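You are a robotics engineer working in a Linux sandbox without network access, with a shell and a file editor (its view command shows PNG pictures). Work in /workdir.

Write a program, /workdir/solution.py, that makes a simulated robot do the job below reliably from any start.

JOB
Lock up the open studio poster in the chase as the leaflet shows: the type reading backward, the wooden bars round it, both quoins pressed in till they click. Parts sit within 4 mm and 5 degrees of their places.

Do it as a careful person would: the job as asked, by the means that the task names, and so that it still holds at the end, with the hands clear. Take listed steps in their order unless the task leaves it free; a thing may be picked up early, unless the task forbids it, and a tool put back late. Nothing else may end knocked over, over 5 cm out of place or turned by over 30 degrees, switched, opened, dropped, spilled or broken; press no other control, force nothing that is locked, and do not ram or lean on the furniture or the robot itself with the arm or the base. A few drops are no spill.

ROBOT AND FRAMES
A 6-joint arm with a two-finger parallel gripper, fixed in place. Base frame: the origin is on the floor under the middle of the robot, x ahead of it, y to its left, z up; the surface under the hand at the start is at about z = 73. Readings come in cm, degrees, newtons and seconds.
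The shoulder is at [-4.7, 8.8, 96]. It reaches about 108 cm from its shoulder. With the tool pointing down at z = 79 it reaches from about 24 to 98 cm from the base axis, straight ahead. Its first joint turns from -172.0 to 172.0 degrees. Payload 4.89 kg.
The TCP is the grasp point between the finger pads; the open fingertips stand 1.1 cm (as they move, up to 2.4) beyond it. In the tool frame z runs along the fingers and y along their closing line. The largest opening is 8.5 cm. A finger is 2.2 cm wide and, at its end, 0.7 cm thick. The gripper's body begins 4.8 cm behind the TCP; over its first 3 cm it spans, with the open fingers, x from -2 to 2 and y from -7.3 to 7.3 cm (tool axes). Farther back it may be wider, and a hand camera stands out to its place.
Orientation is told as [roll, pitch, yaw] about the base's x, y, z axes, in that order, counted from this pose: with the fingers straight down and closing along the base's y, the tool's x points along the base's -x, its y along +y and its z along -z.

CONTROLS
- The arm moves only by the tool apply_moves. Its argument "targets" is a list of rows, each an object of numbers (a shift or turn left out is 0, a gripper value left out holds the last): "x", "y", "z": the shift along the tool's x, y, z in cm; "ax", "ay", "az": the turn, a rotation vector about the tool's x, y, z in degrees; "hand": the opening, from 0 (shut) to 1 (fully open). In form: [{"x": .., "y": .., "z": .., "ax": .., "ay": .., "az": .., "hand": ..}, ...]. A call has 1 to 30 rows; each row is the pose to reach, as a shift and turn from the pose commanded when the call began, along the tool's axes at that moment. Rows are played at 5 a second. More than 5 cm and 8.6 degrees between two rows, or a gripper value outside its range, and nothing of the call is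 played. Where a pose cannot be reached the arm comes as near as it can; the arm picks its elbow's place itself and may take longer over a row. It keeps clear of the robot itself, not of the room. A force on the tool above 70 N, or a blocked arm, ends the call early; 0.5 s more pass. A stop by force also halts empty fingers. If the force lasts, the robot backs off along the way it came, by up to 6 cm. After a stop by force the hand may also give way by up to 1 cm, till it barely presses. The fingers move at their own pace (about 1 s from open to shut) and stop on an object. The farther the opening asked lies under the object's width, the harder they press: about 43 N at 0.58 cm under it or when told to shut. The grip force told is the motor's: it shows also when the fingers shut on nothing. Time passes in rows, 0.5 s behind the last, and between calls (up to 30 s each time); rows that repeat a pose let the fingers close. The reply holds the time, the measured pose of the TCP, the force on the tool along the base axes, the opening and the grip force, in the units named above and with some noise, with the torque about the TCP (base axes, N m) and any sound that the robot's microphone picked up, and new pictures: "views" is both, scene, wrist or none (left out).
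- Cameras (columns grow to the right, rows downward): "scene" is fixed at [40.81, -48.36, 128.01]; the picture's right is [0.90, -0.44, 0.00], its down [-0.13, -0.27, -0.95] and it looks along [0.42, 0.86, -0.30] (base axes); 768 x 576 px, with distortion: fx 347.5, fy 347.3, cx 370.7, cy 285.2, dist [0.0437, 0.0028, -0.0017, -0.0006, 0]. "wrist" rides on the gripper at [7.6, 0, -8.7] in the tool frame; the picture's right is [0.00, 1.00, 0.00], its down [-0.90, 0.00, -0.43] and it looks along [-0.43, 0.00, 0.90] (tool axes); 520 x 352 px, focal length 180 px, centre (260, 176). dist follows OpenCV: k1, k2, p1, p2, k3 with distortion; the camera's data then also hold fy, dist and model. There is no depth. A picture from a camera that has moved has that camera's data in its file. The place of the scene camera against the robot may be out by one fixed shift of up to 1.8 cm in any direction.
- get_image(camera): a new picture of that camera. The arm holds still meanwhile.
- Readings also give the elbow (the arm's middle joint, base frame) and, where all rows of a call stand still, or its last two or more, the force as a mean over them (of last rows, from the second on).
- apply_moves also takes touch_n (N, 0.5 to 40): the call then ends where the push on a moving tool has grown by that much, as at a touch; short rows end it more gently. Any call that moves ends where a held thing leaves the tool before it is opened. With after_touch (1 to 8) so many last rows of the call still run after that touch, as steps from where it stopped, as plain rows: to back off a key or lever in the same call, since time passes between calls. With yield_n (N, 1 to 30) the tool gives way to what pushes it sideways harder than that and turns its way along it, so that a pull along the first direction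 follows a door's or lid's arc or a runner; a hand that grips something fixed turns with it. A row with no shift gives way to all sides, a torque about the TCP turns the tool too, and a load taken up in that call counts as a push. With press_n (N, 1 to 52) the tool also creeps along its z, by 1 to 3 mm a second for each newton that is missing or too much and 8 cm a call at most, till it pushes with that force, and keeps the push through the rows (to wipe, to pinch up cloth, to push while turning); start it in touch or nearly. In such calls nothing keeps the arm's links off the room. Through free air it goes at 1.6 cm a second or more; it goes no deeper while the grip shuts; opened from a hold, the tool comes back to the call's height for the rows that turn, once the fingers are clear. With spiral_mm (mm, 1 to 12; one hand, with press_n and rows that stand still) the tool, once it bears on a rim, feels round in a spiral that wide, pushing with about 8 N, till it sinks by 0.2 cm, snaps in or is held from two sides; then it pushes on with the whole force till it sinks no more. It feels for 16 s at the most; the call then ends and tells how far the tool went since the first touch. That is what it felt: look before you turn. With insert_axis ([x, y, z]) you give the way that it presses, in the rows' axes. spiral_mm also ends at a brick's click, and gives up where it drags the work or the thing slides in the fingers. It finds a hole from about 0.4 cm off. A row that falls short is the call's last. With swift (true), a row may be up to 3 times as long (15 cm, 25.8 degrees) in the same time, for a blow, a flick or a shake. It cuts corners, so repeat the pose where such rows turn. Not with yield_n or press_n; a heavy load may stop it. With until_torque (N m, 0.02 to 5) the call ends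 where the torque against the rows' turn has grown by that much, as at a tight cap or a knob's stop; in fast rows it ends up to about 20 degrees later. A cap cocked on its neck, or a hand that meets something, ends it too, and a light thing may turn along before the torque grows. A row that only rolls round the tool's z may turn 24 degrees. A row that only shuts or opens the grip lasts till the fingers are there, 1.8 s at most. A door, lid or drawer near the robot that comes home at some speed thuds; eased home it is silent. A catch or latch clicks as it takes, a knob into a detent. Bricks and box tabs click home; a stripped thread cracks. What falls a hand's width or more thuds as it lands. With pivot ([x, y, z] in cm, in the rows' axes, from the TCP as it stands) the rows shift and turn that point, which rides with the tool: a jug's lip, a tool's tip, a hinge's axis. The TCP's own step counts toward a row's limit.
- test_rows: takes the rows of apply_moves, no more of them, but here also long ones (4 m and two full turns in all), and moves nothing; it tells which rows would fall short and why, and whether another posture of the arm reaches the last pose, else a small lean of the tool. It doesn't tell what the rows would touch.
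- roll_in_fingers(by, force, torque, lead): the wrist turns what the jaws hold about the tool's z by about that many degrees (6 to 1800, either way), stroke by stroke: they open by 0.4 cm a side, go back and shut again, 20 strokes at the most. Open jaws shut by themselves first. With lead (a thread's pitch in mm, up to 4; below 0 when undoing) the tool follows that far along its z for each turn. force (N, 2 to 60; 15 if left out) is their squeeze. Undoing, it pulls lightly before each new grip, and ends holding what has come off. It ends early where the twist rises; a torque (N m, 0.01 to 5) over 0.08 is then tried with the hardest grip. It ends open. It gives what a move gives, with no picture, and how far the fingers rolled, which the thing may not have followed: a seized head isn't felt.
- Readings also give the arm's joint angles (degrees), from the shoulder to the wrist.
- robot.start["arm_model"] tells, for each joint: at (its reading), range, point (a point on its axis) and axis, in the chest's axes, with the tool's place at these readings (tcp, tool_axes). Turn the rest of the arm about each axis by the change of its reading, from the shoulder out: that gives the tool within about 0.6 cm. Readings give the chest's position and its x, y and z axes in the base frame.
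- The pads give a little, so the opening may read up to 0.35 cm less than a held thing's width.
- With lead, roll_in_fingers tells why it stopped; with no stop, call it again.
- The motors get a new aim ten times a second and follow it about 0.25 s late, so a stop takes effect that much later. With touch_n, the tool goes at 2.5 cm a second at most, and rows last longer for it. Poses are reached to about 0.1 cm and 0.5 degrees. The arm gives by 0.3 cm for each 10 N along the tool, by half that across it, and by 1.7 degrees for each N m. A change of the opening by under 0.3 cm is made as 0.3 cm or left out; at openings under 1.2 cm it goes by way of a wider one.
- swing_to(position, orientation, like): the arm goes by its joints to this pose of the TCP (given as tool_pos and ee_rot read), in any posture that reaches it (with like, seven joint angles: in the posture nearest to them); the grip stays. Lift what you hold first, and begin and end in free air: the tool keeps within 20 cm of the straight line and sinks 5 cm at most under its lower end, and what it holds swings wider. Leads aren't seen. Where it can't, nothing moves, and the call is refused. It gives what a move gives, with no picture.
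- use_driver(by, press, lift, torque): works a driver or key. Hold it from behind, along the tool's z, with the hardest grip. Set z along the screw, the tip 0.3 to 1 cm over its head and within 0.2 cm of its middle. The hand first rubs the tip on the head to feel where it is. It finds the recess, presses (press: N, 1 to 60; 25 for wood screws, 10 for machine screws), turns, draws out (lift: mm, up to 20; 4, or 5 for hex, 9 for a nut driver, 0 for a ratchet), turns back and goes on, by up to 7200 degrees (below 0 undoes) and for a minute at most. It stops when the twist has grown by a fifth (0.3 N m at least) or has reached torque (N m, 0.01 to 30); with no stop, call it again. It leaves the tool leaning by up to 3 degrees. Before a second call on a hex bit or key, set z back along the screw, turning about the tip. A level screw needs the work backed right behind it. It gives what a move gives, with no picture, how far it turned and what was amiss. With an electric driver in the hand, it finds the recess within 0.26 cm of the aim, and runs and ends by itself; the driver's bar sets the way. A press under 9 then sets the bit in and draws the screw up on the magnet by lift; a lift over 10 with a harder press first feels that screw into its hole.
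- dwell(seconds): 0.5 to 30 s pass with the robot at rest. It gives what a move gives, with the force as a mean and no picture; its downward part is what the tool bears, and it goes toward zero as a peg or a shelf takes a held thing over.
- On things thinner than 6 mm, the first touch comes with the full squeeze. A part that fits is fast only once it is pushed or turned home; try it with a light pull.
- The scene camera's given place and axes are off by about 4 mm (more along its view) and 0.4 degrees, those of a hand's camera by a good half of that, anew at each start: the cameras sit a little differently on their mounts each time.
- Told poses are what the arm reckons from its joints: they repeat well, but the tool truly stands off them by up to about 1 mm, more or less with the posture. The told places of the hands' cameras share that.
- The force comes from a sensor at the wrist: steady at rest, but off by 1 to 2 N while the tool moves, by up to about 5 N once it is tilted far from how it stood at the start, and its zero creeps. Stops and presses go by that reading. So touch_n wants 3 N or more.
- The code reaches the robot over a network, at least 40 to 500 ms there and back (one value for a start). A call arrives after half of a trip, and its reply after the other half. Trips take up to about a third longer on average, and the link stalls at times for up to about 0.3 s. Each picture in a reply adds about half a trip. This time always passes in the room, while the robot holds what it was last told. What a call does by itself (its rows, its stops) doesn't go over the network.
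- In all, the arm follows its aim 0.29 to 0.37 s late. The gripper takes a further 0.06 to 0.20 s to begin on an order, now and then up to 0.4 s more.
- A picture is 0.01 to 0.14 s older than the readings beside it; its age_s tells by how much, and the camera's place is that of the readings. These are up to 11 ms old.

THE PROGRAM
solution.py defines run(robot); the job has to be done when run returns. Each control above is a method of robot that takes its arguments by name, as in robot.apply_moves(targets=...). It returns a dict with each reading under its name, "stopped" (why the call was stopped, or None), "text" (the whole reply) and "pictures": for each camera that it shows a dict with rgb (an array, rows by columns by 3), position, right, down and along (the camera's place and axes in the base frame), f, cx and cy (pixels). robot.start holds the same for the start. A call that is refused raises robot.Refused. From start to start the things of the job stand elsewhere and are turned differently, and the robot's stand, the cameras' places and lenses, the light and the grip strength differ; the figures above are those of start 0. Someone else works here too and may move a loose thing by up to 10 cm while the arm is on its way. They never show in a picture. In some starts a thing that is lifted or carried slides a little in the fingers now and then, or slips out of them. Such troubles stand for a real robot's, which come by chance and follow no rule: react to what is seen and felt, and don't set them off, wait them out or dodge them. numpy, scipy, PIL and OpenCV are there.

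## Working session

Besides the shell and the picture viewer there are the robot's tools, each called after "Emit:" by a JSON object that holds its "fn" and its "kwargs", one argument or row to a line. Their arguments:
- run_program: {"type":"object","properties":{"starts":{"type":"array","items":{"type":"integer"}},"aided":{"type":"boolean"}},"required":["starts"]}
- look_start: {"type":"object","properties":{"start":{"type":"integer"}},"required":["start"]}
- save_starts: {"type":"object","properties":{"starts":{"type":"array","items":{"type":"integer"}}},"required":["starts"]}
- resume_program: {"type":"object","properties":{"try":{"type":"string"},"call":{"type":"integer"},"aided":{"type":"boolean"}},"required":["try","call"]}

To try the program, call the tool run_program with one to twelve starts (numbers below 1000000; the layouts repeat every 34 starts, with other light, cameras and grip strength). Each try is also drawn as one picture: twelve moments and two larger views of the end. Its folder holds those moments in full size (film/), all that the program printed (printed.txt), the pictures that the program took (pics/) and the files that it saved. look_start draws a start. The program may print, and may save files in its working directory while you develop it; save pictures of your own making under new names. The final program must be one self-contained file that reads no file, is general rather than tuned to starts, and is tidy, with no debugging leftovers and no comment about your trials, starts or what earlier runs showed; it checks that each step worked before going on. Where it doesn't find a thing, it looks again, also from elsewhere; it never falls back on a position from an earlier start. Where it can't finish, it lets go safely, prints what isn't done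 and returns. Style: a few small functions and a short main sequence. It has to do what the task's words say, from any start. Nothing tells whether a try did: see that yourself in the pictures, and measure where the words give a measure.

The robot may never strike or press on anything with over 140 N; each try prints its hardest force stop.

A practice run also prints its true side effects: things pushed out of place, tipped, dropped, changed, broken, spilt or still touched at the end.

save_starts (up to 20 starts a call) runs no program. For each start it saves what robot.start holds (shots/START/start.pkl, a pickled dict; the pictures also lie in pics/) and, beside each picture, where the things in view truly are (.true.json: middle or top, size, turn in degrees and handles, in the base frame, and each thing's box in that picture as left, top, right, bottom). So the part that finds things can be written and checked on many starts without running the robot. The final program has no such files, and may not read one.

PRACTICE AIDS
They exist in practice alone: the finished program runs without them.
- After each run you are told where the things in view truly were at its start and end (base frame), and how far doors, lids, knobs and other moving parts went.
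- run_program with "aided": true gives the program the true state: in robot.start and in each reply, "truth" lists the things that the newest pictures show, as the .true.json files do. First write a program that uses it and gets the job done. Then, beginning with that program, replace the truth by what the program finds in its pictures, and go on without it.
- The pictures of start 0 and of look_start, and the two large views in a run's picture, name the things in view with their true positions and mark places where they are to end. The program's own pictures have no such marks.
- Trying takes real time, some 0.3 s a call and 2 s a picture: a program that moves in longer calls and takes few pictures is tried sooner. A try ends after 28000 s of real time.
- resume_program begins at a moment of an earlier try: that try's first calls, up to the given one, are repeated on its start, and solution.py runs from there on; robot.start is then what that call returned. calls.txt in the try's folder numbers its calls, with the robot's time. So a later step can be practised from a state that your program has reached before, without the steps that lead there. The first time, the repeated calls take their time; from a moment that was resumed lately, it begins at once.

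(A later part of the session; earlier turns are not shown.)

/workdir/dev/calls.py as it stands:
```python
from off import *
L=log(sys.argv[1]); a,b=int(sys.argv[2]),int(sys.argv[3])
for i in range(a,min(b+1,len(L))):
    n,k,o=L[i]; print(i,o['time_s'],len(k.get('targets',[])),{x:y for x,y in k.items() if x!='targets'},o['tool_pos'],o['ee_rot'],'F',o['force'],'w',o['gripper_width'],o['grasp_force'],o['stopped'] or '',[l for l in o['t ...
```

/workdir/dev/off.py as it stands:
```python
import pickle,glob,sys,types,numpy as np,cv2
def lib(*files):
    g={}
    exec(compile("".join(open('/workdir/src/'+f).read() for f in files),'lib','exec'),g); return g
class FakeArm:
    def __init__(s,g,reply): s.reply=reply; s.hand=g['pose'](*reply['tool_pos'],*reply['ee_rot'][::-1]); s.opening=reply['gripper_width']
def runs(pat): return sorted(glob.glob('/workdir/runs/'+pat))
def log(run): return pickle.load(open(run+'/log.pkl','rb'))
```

```bash
cd /workdir; cat src/c_vision.py
```

```text
# ---------------------------------------------------------------- pictures

NOMINAL_MOUNT = pose(-7.6, 0, 8.7, pitch=-25.5) @ np.array([[0.0, 1, 0, 0], [1, 0, 0, 0], [0, 0, -1, 0], [0, 0, 0, 1]])


def hand_boxes(opening):
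    """Boxes in the hand frame that hold the fingers, their links and the gripper's body."""
    tip, boxes = tip_length(opening), [((-2, -7.3, 4.8), (2, 7.3, 8))]
    for inner, outer, half, z0, z1 in ((0, 0.65, PAD, 0, 0.55), (0, 1.4, PAD, 0.55, 4), (-0.3, 3.5, 1.9, 3.7, 9)):
        for side in (-1, 1):
            y0, y1 = sorted((side * (opening / 2 + inner), side * (opening / 2 + outer)))
            boxes.append(((-half, y0, z0 - tip), (half, y1, z1 - tip)))
    return np.array(boxes)


def warmth(rgb):
    return np.log((rgb[..., 0] + 6.0) / (rgb[..., 2] + 6.0))


def sample(image, uv):
    uv = np.nan_to_num(uv, nan=-99).astype(np.float32)
    return cv2.remap(image, uv[..., 0], uv[..., 1], cv2.INTER_LINEAR)


class View:
    """A picture of the hand's camera, placed by the arm's own reading and the camera's mount."""

    def __init__(self, arm, mount):
        picture = arm.reply["pictures"]["wrist"]
        self.rgb, self.hand, self.mount = picture["rgb"].astype(np.float32), arm.hand, mount
        self.focal, self.centre = picture["f"], np.array([picture["cx"], picture["cy"]]) - 0.5
        self.free = np.zeros(self.rgb.shape[:2], np.float32)
        self.free[2:-2, 2:-2] = 1
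        for box in hand_boxes(arm.opening) + [[-0.08] * 3, [0.08] * 3]:
            cv2.fillConvexPoly(self.free, self.outline(self.hand, box).round().astype(np.int32), 0)

    @property
    def eye(self):
        return (self.hand @ self.mount)[:3, 3]

    def project(self, points):
        seen = apply(inv(self.hand @ self.mount), points)
        return self.focal * seen[..., :2] / np.maximum(seen[..., 2:], 0.5) + self.centre

    def outline(self, T, box):
        return cv2.convexHull(self.project(apply(T, corners(box))).astype(np.float32))[:, 0]

    def on_level(self, uv, z):
        """Where the rays through some pixels meet a level plane."""
        rays = np.c_[(uv - self.centre) / self.focal, np.ones(len(uv))] @ (self.hand @ self.mount)[:3, :3].T
        return self.eye + rays * ((z - self.eye[2]) / np.minimum(rays[:, 2:], -0.05))


def plan_grid(frame, half_x, half_y, cell):
    """A regular grid of points in a frame's xy plane: x along the columns, y along the rows."""
    x, y = np.meshgrid(np.arange(-half_x, half_x + cell / 2, cell), np.arange(-half_y, half_y + cell / 2, cell))
    return apply(frame, np.dstack([x, y, 0 * x]))


def hidden(points, eye, boxes, backed):
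    """Which points have one of the boxes between them and the eye or, where `backed`, behind them."""
    rays = (eye - points)[:, None] + 1e-9
    a, b = (boxes[:, 0] + 0.01 - points[:, None]) / rays, (boxes[:, 1] - 0.01 - points[:, None]) / rays
    enter, leave = np.minimum(a, b).max(2), np.maximum(a, b).min(2)
    return ((leave > enter) & ((leave > 0) | backed[:, None])).any(1)


def find_edges(view, image, shape, T, reach, wanted):
    """Match a shape's outlines with steps in an image: model points, the pixels found and the outlines' normals."""
    eye = apply(inv(T), view.eye)
    facing_a, facing_b = (((eye - shape.points) * normals).sum(1) > 0 for normals in (shape.faces_a, shape.faces_b))
    keep = (facing_a != facing_b) & wanted & ~hidden(shape.points, eye, shape.boxes, shape.signs > 0)
    points, tangents, outward = shape.points[keep], shape.tangents[keep], (shape.faces_a + shape.faces_b)[keep]
    if not len(points):
        return points, points[:, :2], points[:, :2], 0
    uv = view.project(apply(T, points))
    along = view.project(apply(T, points + 0.01 * tangents)) - uv
    along /= np.linalg.norm(along, axis=1, keepdims=True) + 1e-9
    normal = along[:, ::-1] * [1, -1]
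    normal *= np.sign(((view.project(apply(T, points + 0.01 * outward)) - uv) * normal).sum(1, keepdims=True))
    offsets = np.arange(-reach - 0.5, reach + 0.6, 0.25)
    lines = uv[:, None] + normal[:, None] * offsets[:, None]
    profile = sum(sample(image, lines + along[:, None] * s) for s in (-1, 0, 1)) / 3
    steps = np.maximum((profile[:, :-4] - profile[:, 4:]) * shape.signs[keep, None], 0)
    peak = (steps * (1 - 0.4 * (offsets[2:-2] / reach) ** 2)).argmax(1)
    weights = np.maximum(steps - 0.6 * steps[np.arange(len(peak)), peak, None], 0) * (abs(np.arange(steps.shape[1]) - peak[:, None]) < 6)
    found = uv + normal * ((weights @ offsets[2:-2]) / (weights.sum(1) + 1e-9))[:, None]
    in_sight = sample(view.free, lines).min(1) > 0.99
    good = in_sight & (steps.max(1) > 5) & (peak > 0) & (peak < steps.shape[1] - 1)
    return points[good], found[good], normal[good], in_sight.sum()


def fit_edges(views, images, shape, place, spread, reaches, wanted=True):
    """Adjust the parameters of place(), a pose, till the shape's outlines lie on the images' edges.

    Returns the pose and the share of the outlines in sight that then lie on an edge.
    """
    values, share = np.zeros(len(spread)), 0.0
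    for reach in reaches:
        T = place(values)
        matches = [find_edges(view, image, shape, T, reach, wanted) for view, image in zip(views, images)]
        if sum(len(match[0]) for match in matches) < 8:
            return T, 0.0

        def misses(trial):
            T = place(trial)
            return np.concatenate([((view.project(apply(T, points)) - found) * normal).sum(1)
                                   for view, (points, found, normal, _) in zip(views, matches)] + [0.3 * trial / spread])
        result = least_squares(misses, values, loss="cauchy", f_scale=reach / 4, x_scale=spread, max_nfev=8)
        values = result.x
        share = (abs(result.fun[:-len(values)]) < 0.8).sum() / sum(match[3] for match in matches)
    return place(values), share


# ---------------------------------------------------------------- finding the chase

def table_bearing(scene):
    """The direction in which the fixed camera sees the blue table."""
    points = plan_grid(pose(z=73), 120, 120, 1.5).reshape(-1, 3)
    points = points[(abs(np.hypot(*points[:, :2].T) - 85) < 35) & ((points - scene["position"]) @ scene["along"] > 10)]
    seen = (points - scene["position"]) @ np.array([scene["right"], scene["down"], scene["along"]]).T
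    uv = scene["f"] * seen[:, :2] / seen[:, 2:] + [scene["cx"], scene["cy"]]
    rgb = sample(scene["rgb"].astype(np.float32), uv[None])[0]
    points, blueness = points[rgb.sum(1) > 90], -warmth(rgb[rgb.sum(1) > 90])
    x, y = points[blueness > np.percentile(blueness, 88) - 0.07, :2].mean(0) - BASE_AXIS
    return np.degrees(np.arctan2(y, x))


def best_match(view, features, template, frame, turns):
    """Search the level of a frame, round its origin, for a template with cells of 0.5 cm. Returns a pose and a score."""
    matches = []
    for turn in turns:
        grid = plan_grid(frame @ pose(yaw=turn), 45, 45, 0.5)
        plan = sample(features.astype(np.float32), view.project(grid))
        plan[::2, ::2] += 0.05  # a blank area must not match
        scores = cv2.matchTemplate(plan, template.astype(np.float32), cv2.TM_CCOEFF_NORMED)
        row, column = np.unravel_index(scores.argmax(), scores.shape)
        middle = grid[row + template.shape[0] // 2, column + template.shape[1] // 2]
        matches.append((pose(*middle, unpose(frame)[3] + turn), scores.max()))
    return max(matches, key=lambda match: match[1])


def spot_chase(view):
    """Search a picture for a dark frame round a pale bed on the blue table."""
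    local = abs(plan_grid(pose(), OUTER_X + 1.5, OUTER_Y + 1.5, 0.5))
    inside, within = ((local[..., 0] < x) & (local[..., 1] < y) for x, y in ((HALF_X, HALF_Y), (OUTER_X, OUTER_Y)))
    template = np.dstack([np.select([inside, within], [0.4, -0.6]), np.where(within, 0, -0.9)])
    features = np.dstack([np.log(view.rgb.mean(2) + 6), 2 * warmth(view.rgb)])
    frame = pose(*view.hand[:2, 3], TABLE_Z + BED + 0.8, unpose(view.hand)[3] - 90)
    chase, score = best_match(view, features, template, frame, range(-88, 90, 4))
    return raised(chase, -0.8), score


def spot_leaflet(view, maps, chase):
    """Search a picture for the foot of the leaflet, a long white edge on the blue table behind the chase."""
    x, y, _ = plan_grid(pose(), LEAFLET.size[0] / 2 + 3, 2, 0.5).transpose(2, 0, 1)
    template = np.sign(y) * (abs(x) < LEAFLET.size[0] / 2) - 2.0 * (abs(x) > LEAFLET.size[0] / 2) * (y > 0)
    paper = maps["grey"] * (view.rgb.mean(2) > np.median(view.rgb.mean(2)[maps["table"] > 0.9]))
    return best_match(view, paper - maps["table"], template, chase @ pose(y=50, z=-BED), range(-40, 41, 2))


def darkness(view):
    return cv2.GaussianBlur(255 - view.rgb.mean(2), (0, 0), 0.5)


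def chase_outlines():
    """The chase's edge samples that lie on its inner or outer contours, not on seams between its boxes."""
    (x, y, z), level = abs(CHASE.points).T, CHASE.tangents[:, 2] == 0
    ribs_and_ends = (x < HALF_X + 0.01) & (y < HALF_Y + 0.01) & (CHASE.points[:, 1] > 0.1 - HALF_Y)
    outer = (np.isclose(x, OUTER_X) | np.isclose(y, OUTER_Y)) & (z > 0)
    return level & (outer | ribs_and_ends | np.isclose(y, HALF_Y) & (x < HALF_X))


def fit_chase(views, rough):
    """Fit the chase's place and turn on the table, and with several views also the mount of the camera.

    Shadows of the walls make false fits, so the places round the best fit are tried as well.
    Returns the share of the outline that was found, the chase's pose and the mount.
    """
    images = [darkness(view) for view in views]
    spread = np.array([2, 2, 4] + [0.3, 0.3, 0.3, 0.4, 0.4, 0.4] * (len(views) > 1))

    def fit(start):
        def place(values):
            for view in views:
                view.mount = NOMINAL_MOUNT @ pose(*values[3:])
            return start @ pose(values[0], values[1], 0, values[2])
        chase, share = fit_edges(views, images, CHASE, place, spread, (8, 6, 4, 3, 2, 2), chase_outlines())
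        return share, chase, views[0].mount
    best = fit(rough)
    for _ in range(2):
        best = max([best] + [fit(best[1] @ pose(x, y)) for x, y in ((0, -1), (0, 1), (-1, 0), (1, 0))], key=lambda result: result[0])
    return best
```

```bash
cd /workdir; cat src/d_parts.py; ls runs | tail -15; sed -n '/STEP 4/,$p' runs/027_start71/dbg.txt | cut -c1-220 | head -120
```

```text
# ---------------------------------------------------------------- finding the parts

HUES = {"table": (-0.18, -0.14), "grey": (0.02, 0.01), "wood": (0.22, 0.44), "red": (0.51, 0.30), "brown": (0.23, 0.19),
        "brass": (0.32, 1.0)}
CONTRASTS = {"wood": (1, 0, -1), "red": (1, -1.5, 0.5), "brown": (1.6, -2.2, 0.6), "brass": (0, 1, -1)}
CELL = 0.25


class Part:
    """A shape at a pose, seen from some distance; `examined` if views from several sides have shown how it lies."""

    def __init__(self, shape, T, distance=0.0):
        self.shape, self.T, self.distance, self.examined = shape, T, distance, False

    @property
    def middle(self):
        return apply(self.T, [0, 0, self.shape.size[2] / 2])

    @property
    def corners(self):
        return apply(self.T, self.shape.corners)

    @property
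    def points(self):
        return apply(self.T, self.shape.points)

    def lies_on(self, level):
        return abs(self.corners[:, 2].min() - level) < 0.01 and abs(self.T[2, :3]).max() > 0.9999

    def is_at(self, T, distance, angle=4):
        offset = unpose(inv(T) @ self.T)
        turn = wrap(offset[3], 180 if self.shape.symmetric else 360)
        return np.hypot(*offset[:2]) < distance and abs(offset[2]) < 0.5 and abs(turn) < angle and abs(offset[4:]).max() < 8

    def covers(self, point, margin=0.0):
        outline = cv2.convexHull(self.corners[:, :2].astype(np.float32))
        return cv2.pointPolygonTest(outline, (float(point[0]), float(point[1])), True) > -margin

    def overlaps(self, other):
        return self.covers(other.middle, 0.6) or other.covers(self.middle, 0.6)


def gap(points, parts):
    """The least distance between some points and some parts, counted up to 3 cm."""
    least = 3.0
    for part in parts:
        local = apply(inv(part.T), points[points[:, 2] < part.corners[:, 2].max() + 3])
        for low, high in part.shape.solids:
            least = np.linalg.norm(np.maximum(np.maximum(low - local, local - high), 0), axis=1).min(initial=least)
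    return least


def hues(rgb):
    return -np.diff(np.log(rgb + 6), axis=-1)


def contrast(view, colour):
    """An image in which things of a colour are brighter than what is likely to lie round them."""
    balance = np.exp([-view.white[0], 0, view.white[1]])
    return cv2.GaussianBlur(view.rgb @ (balance * CONTRASTS[colour]).astype(np.float32), (0, 0), 0.5)


def even_contrast(view, colour):
    """The same, but with the faces of brass alike, which range from nearly black to glaring white."""
    image = contrast(view, colour)
    if colour == "brass":
        image = np.minimum(100 * image / (cv2.GaussianBlur(view.rgb[..., 1], (0, 0), 0.5) + 8) + 50 * view.maps["glare"], 45)
    return image


def colour_maps(view):
    """For each colour, how surely each pixel shows it."""
    hue = hues(cv2.GaussianBlur(view.rgb, (0, 0), 0.6)) - view.white
    distances = ((hue[..., None, :] - np.array(list(HUES.values()), np.float32)) ** 2).sum(-1)
    weights = np.exp((distances.min(-1, keepdims=True) - distances) / 0.01)
    maps = dict(zip(HUES, (weights * view.free[..., None] / weights.sum(-1, keepdims=True)).astype(np.float32).transpose(2, 0, 1).copy()))
    warm = contrast(view, "wood")
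    inked = maps["wood"] * np.clip(2 - 3 * warm / np.maximum(cv2.dilate(warm, np.ones((7, 7))), 1), 0, 1)
    glare = np.clip((view.rgb[..., 1] - 205) / 20, 0, 1) * cv2.dilate(cv2.erode(maps["brass"], np.ones((2, 2))), np.ones((31, 31)))
    brass = cv2.morphologyEx(np.maximum(maps["brass"], glare), cv2.MORPH_CLOSE, np.ones((5, 5)))
    return dict(maps, wood=maps["wood"] - inked, ink=maps["grey"] + maps["brown"] + inked, brass=brass, glare=glare, seen=view.free)


def resting(shape, roll=0.0, pitch=0.0):
    """The pose of a shape that lies on one of its faces, centred on the origin."""
    points = apply(pose(roll=roll, pitch=pitch), shape.corners)
    return pose(*-(points.min(0) + points.max(0))[:2] / 2, -points[:, 2].min(), 0, pitch, roll)


@functools.cache
def templates(shape, roll):
    """Top views of a resting shape at many turns: its poses, and where its own colour, its letter and its surroundings show."""
    half = int(np.hypot(*shape.size[:2]) / 2 / CELL) + 4
    turns = np.arange(0, 180 if shape.symmetric and not roll else 360, 5 if half < 25 else 2)
    poses, pictures = [pose(yaw=turn) @ resting(shape, roll) for turn in turns], []
    for T in poses:
        def pixels(points):
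            return ((apply(T, points)[:, :2] / CELL + half + 0.5) * 4 - 0.5).round().astype(np.int32)
        body, letter = np.zeros((2, 8 * half + 4, 8 * half + 4), np.float32)
        for box in shape.boxes:
            cv2.fillConvexPoly(body, cv2.convexHull(pixels(corners(box))), 1)
        faces = [16 * body / body.sum(), letter]
        if shape.letter:
            cv2.fillPoly(letter, [pixels(np.c_[ring, 0 * ring[:, 0]]) for ring in shape.letter], 1)
            faces = [8 * face / face.sum() for face in (body - letter, letter)]
        rim = cv2.dilate(body, cv2.getStructuringElement(cv2.MORPH_ELLIPSE, (25, 25))) - body
        pictures.append(cv2.resize(np.dstack(faces + [rim * 16 / body.sum()]), None, fx=0.25, fy=0.25, interpolation=cv2.INTER_AREA))
    return poses, np.array(pictures)


def spot_shape(plan, shape, roll):
    """Where a plan of colour maps looks like a resting shape: (score, row, column, pose) for each place."""
    poses, pictures = templates(shape, roll)
    half, own, seen = pictures.shape[1] // 2, plan[shape.colour], plan["seen"]
    layers = np.pad(np.dstack([2 * own - seen, 2 * plan["ink"] - seen, -0.3 * own]), [(half, half), (half, half), (0, 0)])
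    likely = (cv2.blur(plan["table"], (41, 41)) > 0.15) & (cv2.blur(own, (17, 17) if shape.letter else (5, 5)) > (0.1 if shape.letter else 0.7))
    rows, columns = np.nonzero(likely) if half < 25 else 2 * np.array(np.nonzero(likely[::2, ::2]))
    if not len(rows):
        return []
    windows = np.lib.stride_tricks.sliding_window_view(layers, pictures.shape[1:])[:, :, 0]
    scores = np.vstack([windows[rows[i:i + 200], columns[i:i + 200]].reshape(-1, pictures[0].size) @ pictures.reshape(len(poses), -1).T
                        for i in range(0, len(rows), 200)])
    best, found = scores.max(1), []
    while best.max() > (0.25 if half < 25 else 0.02):
        i = best.argmax()
        found.append((best[i], rows[i], columns[i], poses[scores[i].argmax()]))
        best[np.hypot(rows - rows[i], columns - columns[i]) < 6] = 0
    return found


def guess_parts(view, level):
    """Rough poses, with scores, of the parts that lie on the open table: upright or, a quoin, also on its side."""
    reach, guesses = 1.2 * (view.eye[2] - level), []
    uv = view.project(plan_grid(pose(*view.hand[:2, 3], level + 1.6), reach, reach, CELL))
    plan = {name: sample(image, uv) for name, image in view.maps.items()}
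    for shape, roll in [(shape, 0) for shape in SHAPES] + [(QUOIN, 90)]:
        for score, row, column, T in spot_shape(plan, shape, roll):
            height = 2.2 if shape.letter else Part(shape, T).middle[2] + 0.2
            x, y, _ = view.on_level(uv[row, column][None], level + height)[0]
            if np.hypot(x - view.eye[0], y - view.eye[1]) < reach:
                guesses.append((score, Part(shape, pose(x, y, level) @ T, np.linalg.norm(view.eye - [x, y, level]))))
    return sorted(guesses, key=lambda guess: -guess[0])


def fit_part(views, part, place, spread, reaches=(5, 3, 2), wanted=True, imaging=even_contrast):
    """Sharpen a part's pose by its edges. Returns the share of its outline that was found."""
    images = [imaging(view, part.shape.colour) for view in views]
    part.T, share = fit_edges(views, images, part.shape, place, np.array(spread), reaches, wanted)
    return share


def fit_lying(views, part, **options):
    """Shift and turn a part on its level."""
    spot = pose(*part.middle)
    rest = inv(spot) @ part.T
    return fit_part(views, part, lambda v: spot @ pose(v[0], v[1], 0, v[2]) @ rest, [1, 1, 6], **options)


def fit_freely(views, part):
    """Shift, lift, turn and tilt a part. A long one is not rolled, since that hardly shows."""
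    start, rolls = part.T, part.shape.size[0] < 10
    return fit_part(views, part, lambda v: start @ pose(*v[:5], v[5] * rolls), [1, 1, 1, 6, 8, 8], (8, 6, 4, 3, 2))


def spot_parts(view, level):
    """The parts that a picture shows on the table. Of those that would take the same room, the best fit counts."""
    fitted, parts = [], []
    for score, part in guess_parts(view, level):
        if sum(other.overlaps(part) for _, other in fitted) < 4:
            fitted.append((fit_lying([view], part) + score / 2, part))
    for score, part in sorted(fitted, key=lambda pair: -pair[0]):
        if score > 0.73 and not any(other.overlaps(part) for other in parts):
            parts.append(part)
    return parts


# ---------------------------------------------------------------- finding a part that may lie anyhow

CUBE = Rotation.create_group("O").as_matrix()


@functools.cache
def skin(shape):
    """Points spread over a shape's surface, the area round each as an outward vector, and which of them are inked."""
    points, areas = [], []
    for box, axis, side in itertools.product(shape.boxes, range(3), (0, 1)):
        counts = np.where(np.arange(3) == axis, 1, np.ceil((box[1] - box[0]) / (shape.size.prod() ** (1 / 3) / 6))).astype(int)
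        cell = (box[1] - box[0]) / counts
        for index in np.ndindex(*counts):
            point = box[0] + cell * (index + np.where(np.arange(3) == axis, side, 0.5))
            if sum(np.all((low - 0.01 < point) & (point < high + 0.01)) for low, high in shape.boxes) == 1:
                points.append(point)
                areas.append(np.eye(3)[axis] * (2 * side - 1) * cell.prod() / cell[axis])
    inked = np.array([area[2] > 0 and sum(cv2.pointPolygonTest(ring.astype(np.float32), (x, y), False) > 0 for ring in shape.letter) == 1
                      for (x, y, _), area in zip(points, areas)])
    flanks = (shape.signs < 0) & (shape.faces_b[:, 2] > 0)
    return (np.vstack([points + inked[:, None] * [0, 0, RELIEF], shape.points[flanks] - [0, 0, RELIEF / 2]]),
            np.vstack([areas, shape.faces_a[flanks] * RELIEF / 3]), np.r_[inked, np.ones(flanks.sum(), bool)])


def explained(view, parts):
    """How well each pixel is accounted for by the table, the grey chase, some known parts or the room beyond the table."""
    names, drawn = ["table", "ink", "wood", "red", "brown", "brass", "seen"], np.full(view.free.shape, 6, np.uint8)
    table = cv2.findNonZero(cv2.erode(np.uint8(view.maps["table"] > 0.9), np.ones((3, 3))))
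    if table is not None:
        cv2.fillConvexPoly(drawn, cv2.convexHull(table), 0)
    for part in sorted(parts, key=lambda part: -np.linalg.norm(part.middle - view.eye)):
        for box in part.shape.boxes if part.shape.colour in names else ():
            cv2.fillConvexPoly(drawn, view.outline(part.T, box).round().astype(np.int32), names.index(part.shape.colour))
        for z in (0, RELIEF) if part.shape.letter and part.T[:3, 2] @ (view.eye - part.middle) > 0 else ():
            rings = [view.project(apply(part.T, np.insert(ring, 2, part.shape.size[2] + z, 1))) for ring in part.shape.letter]
            cv2.fillPoly(drawn, [ring.round().astype(np.int32) for ring in rings], 1)
    maps = dict(view.maps, table=view.maps["table"] + view.maps["grey"])
    return np.minimum(sum(maps[name] * cv2.dilate(np.float32(drawn == i), np.ones((3, 3))) for i, name in enumerate(names)), 1)


class Search:
    """Weighs many poses of a shape at once by what they add to the known things in some views."""

    def __init__(self, views, shape, others, level):
        self.views, self.shape, self.origin = views, shape, views[0].eye[:2] - 60
        self.gains = [[view.maps[name] - known for name in (shape.colour, "ink")] for view in views for known in [explained(view, others)]]
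        self.floor = np.full((600, 600), level, np.float32)
        tops = [apply(part.T, corners(box)) for part in others for box in part.shape.solids]
        for top in sorted(tops, key=lambda top: top[:, 2].max()):
            cv2.fillConvexPoly(self.floor, cv2.convexHull(((top[:, :2] - self.origin) * 5).round().astype(np.int32)), top[:, 2].max())
        self.floor = cv2.erode(self.floor, np.ones((3, 3)))

    def settle(self, turns, middles):
        """The poses in which the shape, turned so and with its middle over these points, touches what is below."""
        poses = np.tile(np.eye(4), (len(turns), 1, 1))
        poses[:, :3, :3], poses[:, :2, 3] = turns, middles - turns[:, :2, 2] * self.shape.size[2] / 2
        points = poses[:, :3] @ np.insert(np.vstack([skin(self.shape)[0][::2], self.shape.corners]), 3, 1, 1).T
        poses[:, 2, 3] = (sample(self.floor, (points[:, :2].transpose(0, 2, 1) - self.origin) * 5) - points[:, 2]).max(1)
        return poses

    def weigh(self, poses, rigour=1.0):
        """The area that each pose accounts for anew, less a share (`rigour`) of the area where the views speak against it."""
        (points, areas, inked), total = skin(self.shape), 0
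        for view, (plain, ink) in zip(self.views, self.gains):
            relative = (inv(view.hand @ view.mount) @ poses)[:, :3].astype(np.float32)
            seen = relative @ np.insert(points, 3, 1, 1).T.astype(np.float32)
            facing = np.maximum(-(seen * (relative[..., :3] @ areas.T.astype(np.float32))).sum(1), 0) / np.linalg.norm(seen, axis=1)
            uv = (view.focal * seen[:, :2] / np.maximum(seen[:, 2:], 1)).transpose(0, 2, 1) + view.centre.astype(np.float32)
            total = total + (facing * np.maximum(np.where(inked, sample(ink, uv), sample(plain, uv)), -rigour)).sum(1)
        return total / len(self.views)

    def best_poses(self, point, radius):
        """Try poses at random round a point, then ever nearer to the best of them."""
        random = np.random.default_rng(0)

        def varied(turns, sway, spin, flips):
            flipped = np.where(random.random((len(turns), 1, 1)) < flips, turns @ random.choice(CUBE, len(turns)), turns)
            return Rotation.from_rotvec(random.normal(size=(len(turns), 3)) * [sway, sway, spin]).as_matrix() @ flipped
        reach = 2 / np.linalg.norm(self.shape.size)
        poses = self.settle(varied(np.tile(np.eye(3), (5000, 1, 1)), reach, 9, 0.5), point[:2] + random.uniform(-radius, radius, (5000, 2)))
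        scores = self.weigh(poses, 0)
        for count, step in zip((160, 160, 100, 60, 40, 30, 20, 12, 8, 8), np.geomspace(0.8, 0.08, 10)):
            parents = np.repeat(poses[np.argsort(-scores)[:count]], 2400 // count, axis=0)
            middles = parents[:, :2, 3] + parents[:, :2, 2] * self.shape.size[2] / 2 + random.normal(0, step, (len(parents), 2))
            poses = self.settle(varied(parents[:, :3, :3], step * reach, step * reach, 0.2), middles)
            poses[::2400 // count] = parents[::2400 // count]
            scores = self.weigh(poses, min(1, 50 / count)).reshape(count, -1)
            poses, scores = poses.reshape(count, -1, 4, 4)[np.arange(count), scores.argmax(1)], scores.max(1)
        return poses[np.argsort(-scores)]

    def flat_poses(self, T):
        """The best of the poses in which the shape lies on one of its faces, with its edges along those of T."""
        k = abs(T[2, :3]).argmax()
        level = Rotation.align_vectors([[0, 0, np.sign(T[2, k])]], [T[:3, k]])[0].as_matrix() @ T[:3, :3]
        poses = self.settle(level @ CUBE, Part(self.shape, T).middle[:2])
        return poses[np.argsort(-self.weigh(poses))[:8]]


def uppermost(shape, T):
    """Of the poses in which a plain bar looks the same as at T, the most upright one."""
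    middle, turn = pose(z=shape.size[2] / 2), np.eye(4)
    for turn[:3, :3] in sorted(CUBE, key=lambda turn: -T[2, :3] @ turn[:, 2]) if shape.size[0] > 10 else ():
        if np.allclose(abs(turn[:3, :3]) @ shape.size, shape.size):
            return T @ middle @ turn @ inv(middle)
    return T


def locate_part(views, shape, point, radius, others, level):
    """The part of a shape that views from several sides show round a point, on the table or on other things, or None."""
    search, fitted = Search(views, shape, others, level), []
    best = search.best_poses(point, radius)
    for poses, fit, bonus in ((best, fit_freely, 0), (np.vstack([search.flat_poses(T) for T in best[:2]]), fit_lying, 0.15)):
        for part in (Part(shape, uppermost(shape, T)) for T in poses):
            share, gain = fit(views, part), search.weigh(part.T[None])[0] / shape.size[:2].prod()
            if fit is fit_lying or gap(part.points, others) < 0.4:
                fitted.append((share + gain + bonus, share, gain, part))
    _, share, gain, part = max(fitted, key=lambda fit: fit[0])
    dbg("fits", [(round(float(s), 2), round(float(g), 2), unpose(p.T).round(1).tolist()) for _, s, g, p in sorted(fitted, key=lambda f: -f[0])[:3]])
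    return part if share > 0.4 and gain > 0.15 else None
025_start52
025_start53
026_start37
027_start68
027_start69
027_start70
027_start71
027_start72
027_start73
027_start74
027_start75
027_start76
027_start77
027_start78
027_start79
[33] STEP 4 set_upper_line
[34] grab star fit [-18.83  13.11   2.68  86.94  -0.     0.  ] 
[39] hold 0.71 [-0.08  0.02  0.16] 0.85 [ 0.02 -0.14  0.1 ] 4.99
[41] lay 0.39 False [ 0.02  0.    0.46  0.1   0.1  -0.2 ] [-0.1, 0.0, 0.7]
[52] survey 17 ['D', 'E', 'I', 'N', 'O', 'O', 'P', 'S', 'T', 'U', 'fur', 'quo', 'quo', 'r', 'reg', 'sid', 'sid']
[53] grab letter N fit [-19.3   -6.53   2.68  96.1   -0.     0.  ] 
[58] hold 0.68 [-0.1   0.03  0.37] 0.69 [ 0.01 -0.16  0.45] 4.99
[60] lay 0.39 False [ 0.03 -0.06  0.41  0.01 -0.2   0.1 ] [-0.7, -0.2, 0.6]
[71] survey 16 ['D', 'E', 'I', 'O', 'O', 'P', 'S', 'T', 'U', 'fur', 'quo', 'quo', 'r', 'reg', 'sid', 'sid']
[72] grab letter E fit [  2.53 -14.79   2.68  -7.8   -0.     0.  ] 
[77] hold 0.78 [-0.02  0.01 -0.04] 0.78 [ 0.01 -0.04 -0.04] 4.99
[79] lay 0.39 False [-0.01 -0.02  0.41  0.2   0.    0.2 ] [0.0, 0.5, 2.1]
[83] grab letter P fit [ -44.61    6.11    2.68 -167.53   -0.      0.  ] 
[88] hold 0.78 [-0.07  0.01 -0.08] 0.82 [ 0.01 -0.12  0.07] 4.99
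[90] lay 0.39 False [-0.02  0.05  0.41 -0.31 -0.2  -0.2 ] [-0.3, 0.1, 1.9]
[94] grab letter O fit [-18.96 -15.87   2.68 178.73  -0.     0.  ] 
[99] hold 0.78 [0.02 0.03 0.19] 0.78 [0.03 0.02 0.16] 4.99
[101] lay 0.39 False [-0.04  0.04  0.43 -0.08 -0.2   0.1 ] [-0.6, 0.5, 0.6]
[105] grab star fit [-21.22   7.82   2.68  85.7   -0.     0.  ] 
[110] TROUBLE the arm was held up on its way stopped in row 9: the held thing left the tool; the commande
[115] fits [(0.86, 0.53, [52.0, 54.2, 76.0, -27.4, 5.9, -15.3]), (0.86, 0.53, [52.0, 54.2, 76.0, 152.6, -5.9, 15.3]), (0.86, 0.53, [52.0, 54.2, 76.0, 152.6, -5.9, 15.3])]
[115] examine star [[-2.1, 5.0, 2.4, 17.5, 5.9, -15.3]] 
[116] grab star fetch [ -2.04   5.94   5.57  17.77   5.95 -15.29] 
[120] aside [-19.    0.    2.8   0.    0.    0. ]
[126] grab star fit [ -18.95    0.01    2.68 -179.85   -0.      0.  ] 
[131] hold 0.86 [-0.1   0.01  0.12] 0.88 [ 0.02 -0.15  0.16] 4.99
[133] lay 0.39 True [ 0.02 -0.05  2.43  0.09  0.1  -0.1 ] [-0.1, -0.3, 0.5]
[135] lay 0.39 True [ 0.03 -0.03  2.41  0.09  0.1  -0.1 ] [-0.1, 0.7, 0.8]
[137] lay 0.39 True [-0.    0.11  2.39  0.09  0.1  -0.1 ] [-0.4, -0.1, 0.5]
[139] lay 0.39 True [ 0.06 -0.05  2.4   0.09  0.1  -0.1 ] [-0.3, 0.2, 1.0]
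[141] lay 0.39 True [-0.1   0.1   2.38  0.09  0.1  -0.1 ] [-0.1, 0.8, 1.0]
[143] lay 0.39 True [-0.06 -0.04  2.39  0.09  0.1  -0.1 ] [-0.5, 0.4, 0.6]
[145] lay 0.39 True [ 0.11  0.06  2.41 -0.41 -0.1   0.3 ] [-0.5, 1.2, 0.7]
[147] lay 0.39 True [-0.01 -0.23  2.41 -0.01  0.1  -0.  ] [-0.2, 0.3, 0.0]
[149] lay 0.39 True [ 0.03  0.16  2.39 -0.01  0.1  -0.  ] [-0.9, -0.2, 0.3]
[149] TROUBLE the star does not go into its place stopped in row 7: the force on the tool changed by as much a
[150] aside [23.05 -3.    2.8  -0.06 -0.    0.  ]
[156] NOTE realign 7
[159] push 10.6 7.41 180 False [-0.01  0.   -0.01] [-0.6, 0.0, -0.8]
[165] push -9.0 1.23 90 False [ 0.02 -0.04  0.05] [-1.1, -0.2, -0.4]
[171] push -10.5 3.73 0 False [ 0.04 -0.01  0.01] [-0.3, 0.8, -0.7]
[177] push -5.08 1.23 90 False [0.05 0.   0.02] [-0.6, 0.4, 0.3]
[183] push -1.26 1.23 90 False [ 0.   -0.04 -0.03] [-0.5, 0.0, 0.1]
[189] push 1.86 1.23 90 False [-0.    0.01  0.03] [0.2, 0.1, -0.5]
[195] push 5.68 1.23 90 False [-0.01  0.02 -0.02] [-1.3, 0.4, -0.4]
[202] grab star fit [22.99 -2.89  2.68 -0.33 -0.    0.  ] 
[207] hold 0.94 [-0.04  0.02  0.27] 0.95 [ 0.02 -0.07  0.29] 4.99
[209] lay 0.39 True [-0.02  0.02  2.38  0.06 -0.1   0.1 ] [0.0, 1.3, 0.0]
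[211] lay 0.39 True [-0.   -0.12  2.39  0.06  0.    0.1 ] [-0.3, 0.8, 0.4]
[213] lay 0.39 True [0.03 0.09 2.38 0.06 0.   0.2 ] [-0.4, 0.6, 1.0]
[215] lay 0.39 True [ 0.05 -0.02  2.37  0.06  0.2  -0.2 ] [-0.3, 0.4, 1.1]
[217] lay 0.39 True [-0.07  0.08  2.37  0.06  0.2  -0.2 ] [0.0, 0.7, 1.1]
[219] lay 0.39 True [-0.11 -0.05  2.39  0.06 -0.1   0.2 ] [-0.1, -0.3, 0.5]
[221] lay 0.39 True [0.11 0.05 2.38 0.06 0.   0.2 ] [-0.3, 0.2, 0.6]
[223] lay 0.39 True [ 0.06 -0.17  2.38  0.06 -0.1   0.2 ] [-1.0, 0.3, 0.0]
[225] lay 0.39 True [-0.02  0.24  2.39  0.06  0.2  -0.1 ] [-0.3, 1.0, 0.9]
[225] TROUBLE the star does not go into its place stopped in row 6: the force on the tool changed by as much a
[226] aside [ 18.98  -9.99   2.8  179.86  -0.    -0.  ]
[232] NOTE realign 7
[235] push 10.6 7.41 180 False [ 0.06 -0.02 -0.02] [0.1, 0.5, -0.2]
[241] push -9.0 1.23 90 False [0.01 0.05 0.04] [-0.1, 0.2, -0.9]
[247] push -10.5 3.73 0 False [0.05 0.04 0.04] [-1.0, 0.6, -0.4]
[253] push -5.08 1.23 90 False [ 0.01  0.02 -0.02] [-1.4, 0.4, -0.4]
[259] push -1.26 1.23 90 False [-0.04  0.02 -0.08] [-0.4, 0.6, 0.3]
[265] push 1.86 1.23 90 False [0.05 0.03 0.01] [-0.7, 0.1, -0.9]
[271] push 5.68 1.23 90 False [ 0.01 -0.03 -0.02] [-0.6, 1.1, -0.1]
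[278] grab star fit [ 18.97 -10.01   2.68  -0.37  -0.     0.  ] 
[283] hold 0.92 [-0.02  0.02  0.45] 0.92 [ 0.02 -0.02  0.47] 4.99
[285] lay 0.39 True [-0.03 -0.03  2.29  0.15 -0.    0.1 ] [0.0, 0.2, 1.0]
[287] lay 0.39 True [ 0.05 -0.08  2.28  0.15 -0.    0.1 ] [0.2, 0.5, -0.1]
[289] lay 0.39 True [0.03 0.07 2.3  0.15 0.1  0.1 ] [-0.3, 0.0, 0.3]
[291] lay 0.39 True [ 0.03 -0.08  2.3   0.15  0.1   0.1 ] [-0.2, 0.2, 0.0]
[293] lay 0.39 True [-0.08  0.12  2.3  -0.35 -0.3  -0.2 ] [-0.9, 0.8, 0.5]
[295] lay 0.39 True [-0.07 -0.03  2.28  0.15  0.1   0.  ] [0.0, 0.9, 0.9]
[297] lay 0.39 True [0.12 0.06 2.28 0.15 0.1  0.1 ] [0.0, 0.4, 0.2]
[299] lay 0.39 True [-0.05 -0.22  2.29 -0.35  0.1   0.  ] [0.1, 0.4, 0.1]
[301] lay 0.39 True [-0.02  0.24  2.28 -0.35  0.1   0.  ] [-0.4, 1.0, 0.1]
[301] TROUBLE the star does not go into its place stopped in row 7: the force on the tool changed by as much a
[302] aside [ 27.99  -6.99   2.8  179.77   0.    -0.  ]
[308] NOTE realign 7
[311] push 10.6 7.41 180 False [ 0.01  0.05 -0.05] [-0.1, 0.4, -0.4]
[317] push -9.0 1.23 90 False [-0.01 -0.05  0.01] [-0.4, -0.1, -0.3]
[323] push -10.5 3.73 0 False [0.   0.02 0.01] [-0.7, 1.3, 0.4]
[329] push -5.08 1.23 90 False [ 0.02  0.03 -0.05] [-0.4, 0.5, -0.3]
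[335] push -1.26 1.23 90 False [-0.02 -0.    0.02] [-0.7, 0.4, -0.7]
[341] push 1.86 1.23 90 False [-0.02  0.01  0.  ] [-0.6, 0.4, 0.0]
[347] push 5.68 1.23 90 False [ 0.05 -0.04 -0.01] [-1.0, -0.5, 0.5]
[354] grab star fit [27.99 -6.93  2.68 -0.39 -0.    0.  ] 
[359] hold 0.94 [0.02 0.01 0.13] 0.94 [0.01 0.03 0.11] 4.99
[361] lay 0.39 True [-0.03  0.02  2.3  -0.11  0.1   0.  ] [-0.7, -0.5, 0.1]
[363] lay 0.39 True [ 0.02 -0.15  2.31 -0.11  0.1   0.  ] [-0.2, 0.4, 0.7]
[365] lay 0.39 True [ 0.04  0.1   2.31 -0.11  0.1   0.  ] [-0.5, 0.9, 0.5]
[367] lay 0.39 True [ 0.05 -0.06  2.3  -0.11  0.1   0.  ] [-0.6, 0.3, 0.0]
[369] lay 0.39 True [-0.11  0.07  2.29 -0.11  0.1   0.  ] [-1.1, 0.0, 0.7]
[371] lay 0.39 True [-0.04 -0.03  2.28  0.39 -0.    0.  ] [0.1, 0.9, -0.1]
[373] lay 0.39 True [ 0.08 -0.02  2.31  0.39 -0.    0.  ] [0.4, 0.0, -0.7]
[375] lay 0.39 True [-0.03 -0.17  2.3  -0.11 -0.    0.  ] [-0.6, 0.1, 1.2]
[377] lay 0.39 True [-0.03  0.22  2.29 -0.11 -0.    0.  ] [-0.7, 0.4, 1.0]
[377] TROUBLE the star does not go into its place stopped in row 6: the force on the tool changed by as much a
[378] aside [ 19.01  -9.99   2.8  179.94   0.    -0.  ]
[384] NOTE realign 7
[387] push 10.6 7.41 180 False [-0.07  0.01  0.  ] [-0.5, 0.2, 0.4]
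[393] push -9.0 1.23 90 False [0.05 0.   0.04] [-0.7, 0.1, -0.6]
[399] push -10.5 3.73 0 False [ 0.03  0.01 -0.01] [-0.2, 0.8, 0.3]
[405] push -5.08 1.23 90 False [-0.03 -0.01 -0.02] [-0.9, -0.3, -0.6]
[411] push -1.26 1.23 90 False [-0.02  0.01  0.01] [-0.8, -0.1, -0.1]
[417] push 1.86 1.23 90 False [-0.   -0.03  0.02] [-1.2, 0.5, -0.2]
[423] push 5.68 1.23 90 False [ 0.01 -0.03  0.01] [-0.6, -0.4, -0.1]
[430] grab star fit [19.03 -9.93  2.68  0.3  -0.    0.  ] 
[435] hold 0.92 [0.03 0.02 0.08] 0.94 [0.02 0.04 0.07] 4.99
[437] lay 0.39 True [ 0.   -0.01  2.34  0.17  0.2  -0.1 ] [0.3, 0.9, 0.8]
[439] lay 0.39 True [ 0.01 -0.13  2.34  0.17  0.2  -0.1 ] [-0.3, 0.8, 0.3]
[441] lay 0.39 True [ 0.04  0.08  2.35  0.17 -0.1   0.3 ] [-0.2, 0.4, 0.8]
[443] lay 0.39 True [ 0.04 -0.09  2.32 -0.33 -0.5   0.  ] [-1.0, 0.2, 1.1]
[445] lay 0.39 True [-0.08  0.11  2.35  0.07  0.1   0.  ] [-0.6, 1.1, 0.8]
[447] lay 0.39 True [-0.05 -0.04  2.33  0.07  0.1   0.  ] [-1.7, 1.0, 1.2]
[449] lay 0.39 True [0.05 0.02 2.33 0.07 0.1  0.  ] [-0.2, 0.3, 1.0]
[451] lay 0.39 True [ 0.05 -0.21  2.32  0.07  0.1   0.  ] [-0.1, 0.7, 0.4]
[453] lay 0.39 True [0.01 0.16 2.32 0.07 0.   0.  ] [-0.1, 1.1, 0.7]
[453] TROUBLE the star does not go into its place stopped in row 6: the force on the tool changed by as much a
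```

```bash
cd /workdir; head -20 runs/027_start71/dbg.txt | cut -c1-200; cat dev/pics.py; python dev/calls.py 027_start71 108 133 | cut -c1-260; ls runs/027_start71/film | head -20
```

```text
[0] STEP 0 find_chase
[13] chase [ 49.89  49.16  73.59 -44.93  -0.     0.  ] 0.67 [-0.1  -0.03 -0.4  -0.16  0.1   0.02] 8
[13] STEP 1 find_leaflet
[14] leaflet [ 0.82 23.99 -0.6   4.   -0.    0.  ] 0.83
[14] STEP 2 survey
[22] survey 19 ['D', 'E', 'I', 'I', 'O', 'O', 'P', 'S', 'T', 'U', 'fur', 'fur', 'quo', 'quo', 'r', 'r', 'reg', 'sid', 'sid']
[22] STEP 3 set_top_bar
[23] grab furniture bar fit [ 29.26 -15.25   2.82 -20.76  -0.     0.  ] 
[28] hold 1.0 [0.04 0.02 0.11] 1.0 [ 0.02 -0.11  0.1 ] 2.0
[30] lay 0.27 False [0.04 0.01 0.29 0.08 0.1  0.3 ] [-0.4, 0.1, 0.7]
[33] STEP 4 set_upper_line
[34] grab star fit [-18.83  13.11   2.68  86.94  -0.     0.  ] 
[39] hold 0.71 [-0.08  0.02  0.16] 0.85 [ 0.02 -0.14  0.1 ] 4.99
[41] lay 0.39 False [ 0.02  0.    0.46  0.1   0.1  -0.2 ] [-0.1, 0.0, 0.7]
[52] survey 17 ['D', 'E', 'I', 'N', 'O', 'O', 'P', 'S', 'T', 'U', 'fur', 'quo', 'quo', 'r', 'reg', 'sid', 'sid']
[53] grab letter N fit [-19.3   -6.53   2.68  96.1   -0.     0.  ] 
[58] hold 0.68 [-0.1   0.03  0.37] 0.69 [ 0.01 -0.16  0.45] 4.99
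[60] lay 0.39 False [ 0.03 -0.06  0.41  0.01 -0.2   0.1 ] [-0.7, -0.2, 0.6]
[71] survey 16 ['D', 'E', 'I', 'O', 'O', 'P', 'S', 'T', 'U', 'fur', 'quo', 'quo', 'r', 'reg', 'sid', 'sid']
[72] grab letter E fit [  2.53 -14.79   2.68  -7.8   -0.     0.  ] 
from off import *
from PIL import Image
cols=int(sys.argv[1]); sc=float(sys.argv[2]); ims=[]
for a in sys.argv[3:]:
    run,*calls=a.split(':'); L=log(runs(run)[0])
    for i in map(int,calls):
        while 'wrist' not in L[i][2].get('pictures',{}): i-=1
        im=cv2.resize(L[i][2]['pictures']['wrist']['rgb'][:290],None,fx=sc,fy=sc,interpolation=cv2.INTER_CUBIC); cv2.putText(im,run[-2:]+':'+str(i),(3,15),0,.5,(255,255,0)); ims.append(im)
while len(ims)%cols: ims.append(0*ims[0])
Image.fromarray(np.vstack([np.hstack(ims[i:i+cols]) for i in range(0,len(ims),cols)])).save('/tmp/m.png')
00_0s.png
01_35s.png
02_78s.png
03_117s.png
04_176s.png
05_257s.png
06_332s.png
07_460s.png
08_634s.png
09_784s.png
10_917s.png
11_1033s.pngTraceback (most recent call last):
  File "/workdir/dev/calls.py", line 2, in <module>
    L=log(sys.argv[1]); a,b=int(sys.argv[2]),int(sys.argv[3])
  File "/workdir/dev/off.py", line 8, in log
    def log(run): return pickle.load(open(run+'/log.pkl','rb'))
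                                     ~~~~^^^^^^^^^^^^^^^^^^^^^
FileNotFoundError: [Errno 2] No such file or directory: '027_start71/log.pkl'
```

```bash
cd /workdir; python dev/calls.py runs/027_start71 104 133 | cut -c1-260; python dev/pics.py 2 1.5 027_start71:104:114:115:116:126:131
```

```text
104 278.9 3 {'views': 'wrist'} [56.5, 47.81, 82.79] [0.1, -0.2, -45.1] F [-0.2, 0.3, -0.1] w 8.49 0.2  []
105 282.6 13 {'views': 'wrist'} [40.4, 69.66, 83.37] [0.0, 0.0, 40.8] F [0.1, 0.1, 0.4] w 8.49 0.0  []
106 284.9 5 {} [40.38, 69.67, 78.91] [0.0, 0.0, 40.8] F [-0.6, 0.0, -0.8] w 6.39 0.0  []
107 287.3 8 {'touch_n': 6} [40.37, 69.68, 76.32] [0.0, 0.0, 40.8] F [-0.1, 0.1, 1.3] w 6.39 0.1  []
108 289.6 3 {} [40.36, 69.68, 76.35] [0.0, 0.0, 40.8] F [-0.2, 0.1, 1.0] w 4.99 26.0  []
109 291.1 3 {} [40.37, 69.67, 80.1] [0.0, 0.0, 40.8] F [-1.1, 0.1, -1.0] w 4.99 24.9  []
110 293.5 13 {'views': 'wrist'} [54.46, 51.29, 80.14] [0.1, 0.3, -23.3] F [-1.0, 0.4, 0.5] w 4.28 0.0 stopped in row 9: the held thing left the tool; the commanded pose is now the measured one []
111 295.1 3 {} [54.48, 51.27, 80.15] [0.1, 0.3, -23.3] F [-0.6, 0.9, 0.2] w 4.28 0.0  []
112 296.2 1 {} [54.47, 51.25, 82.13] [0.1, 0.3, -23.3] F [-0.6, 0.4, -0.9] w 4.28 0.2  []
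113 298.2 5 {'views': 'wrist'} [55.4, 50.86, 89.28] [0.0, -17.8, -24.3] F [-0.1, 0.9, 0.3] w 8.51 0.2  []
114 301.1 9 {'views': 'wrist'} [65.54, 52.43, 84.4] [0.3, 25.1, 5.9] F [-0.3, -0.1, -0.1] w 8.51 0.1  []
115 304.6 12 {'views': 'wrist'} [54.9, 52.19, 89.25] [-0.1, -17.9, 65.9] F [-0.8, -0.4, -0.4] w 8.51 0.1  []
116 310.0 15 {'views': 'wrist'} [54.12, 56.12, 85.88] [-15.4, 5.9, -27.3] F [0.4, 0.2, 0.1] w 8.51 0.1  []
117 312.1 5 {} [53.25, 55.32, 81.64] [-15.3, 5.9, -27.3] F [-0.5, 0.8, 0.2] w 6.39 0.0  []
118 314.6 8 {'touch_n': 6} [52.62, 54.85, 79.16] [-15.3, 5.9, -27.3] F [-0.5, 1.3, 0.5] w 6.39 0.1  []
119 316.5 3 {} [52.64, 54.84, 79.17] [-15.3, 5.9, -27.3] F [-0.3, 1.2, 0.6] w 4.99 25.8  []
120 317.8 2 {} [52.65, 54.82, 80.7] [-15.3, 5.9, -27.3] F [0.3, 0.0, -0.5] w 4.99 25.9  []
121 319.7 5 {} [36.44, 62.51, 80.07] [0.2, 0.1, -44.7] F [-0.2, 0.5, -0.5] w 4.99 26.1  []
122 320.9 2 {} [36.46, 62.54, 77.36] [0.1, 0.1, -44.7] F [-0.3, 0.9, 0.3] w 4.99 25.2  []
123 322.6 4 {'touch_n': 4.0} [36.46, 62.56, 76.43] [0.2, 0.1, -44.7] F [-0.9, 0.2, 0.1] w 4.99 25.8  []
124 324.3 3 {} [36.46, 62.56, 76.43] [0.2, 0.1, -45.2] F [-0.4, 0.1, 0.0] w 5.47 0.0  []
125 325.8 3 {} [36.44, 62.53, 78.92] [0.2, 0.1, -45.2] F [-1.2, 0.2, -0.4] w 5.47 0.0  []
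126 331.7 25 {'views': 'wrist'} [36.46, 62.54, 83.26] [0.2, 0.2, 134.9] F [-0.4, 0.5, -0.7] w 8.49 0.0  []
127 334.0 5 {} [36.45, 62.54, 78.89] [0.1, 0.2, 135.4] F [0.2, 1.0, -0.9] w 6.39 0.0  []
128 336.4 8 {'touch_n': 6} [36.48, 62.54, 76.33] [0.1, 0.2, 135.4] F [-1.1, 0.1, 0.7] w 6.39 0.0  []
129 338.5 3 {} [36.48, 62.55, 76.35] [0.1, 0.2, 135.4] F [-0.8, 0.7, 2.7] w 4.99 25.0  []
130 340.0 3 {} [36.45, 62.5, 80.06] [0.2, 0.2, 135.4] F [-0.6, 0.6, -0.6] w 4.99 25.1  []
131 345.9 25 {'views': 'wrist'} [59.15, 45.16, 80.1] [-0.1, 0.1, -45.0] F [-0.5, 0.9, -0.3] w 4.99 25.6  []
132 347.4 2 {} [59.18, 45.07, 79.36] [-0.1, 0.1, -44.9] F [-0.4, 0.7, -0.6] w 4.99 25.5  []
133 348.9 15 {'touch_n': 4.0} [59.19, 45.07, 79.3] [-0.1, 0.1, -44.9] F [-0.1, -0.3, 0.5] w 4.99 25.6 stopped in row 4: the force on the tool changed by as much as was asked; the commanded pose now lies on the row's line, as far along as the tool got []
```

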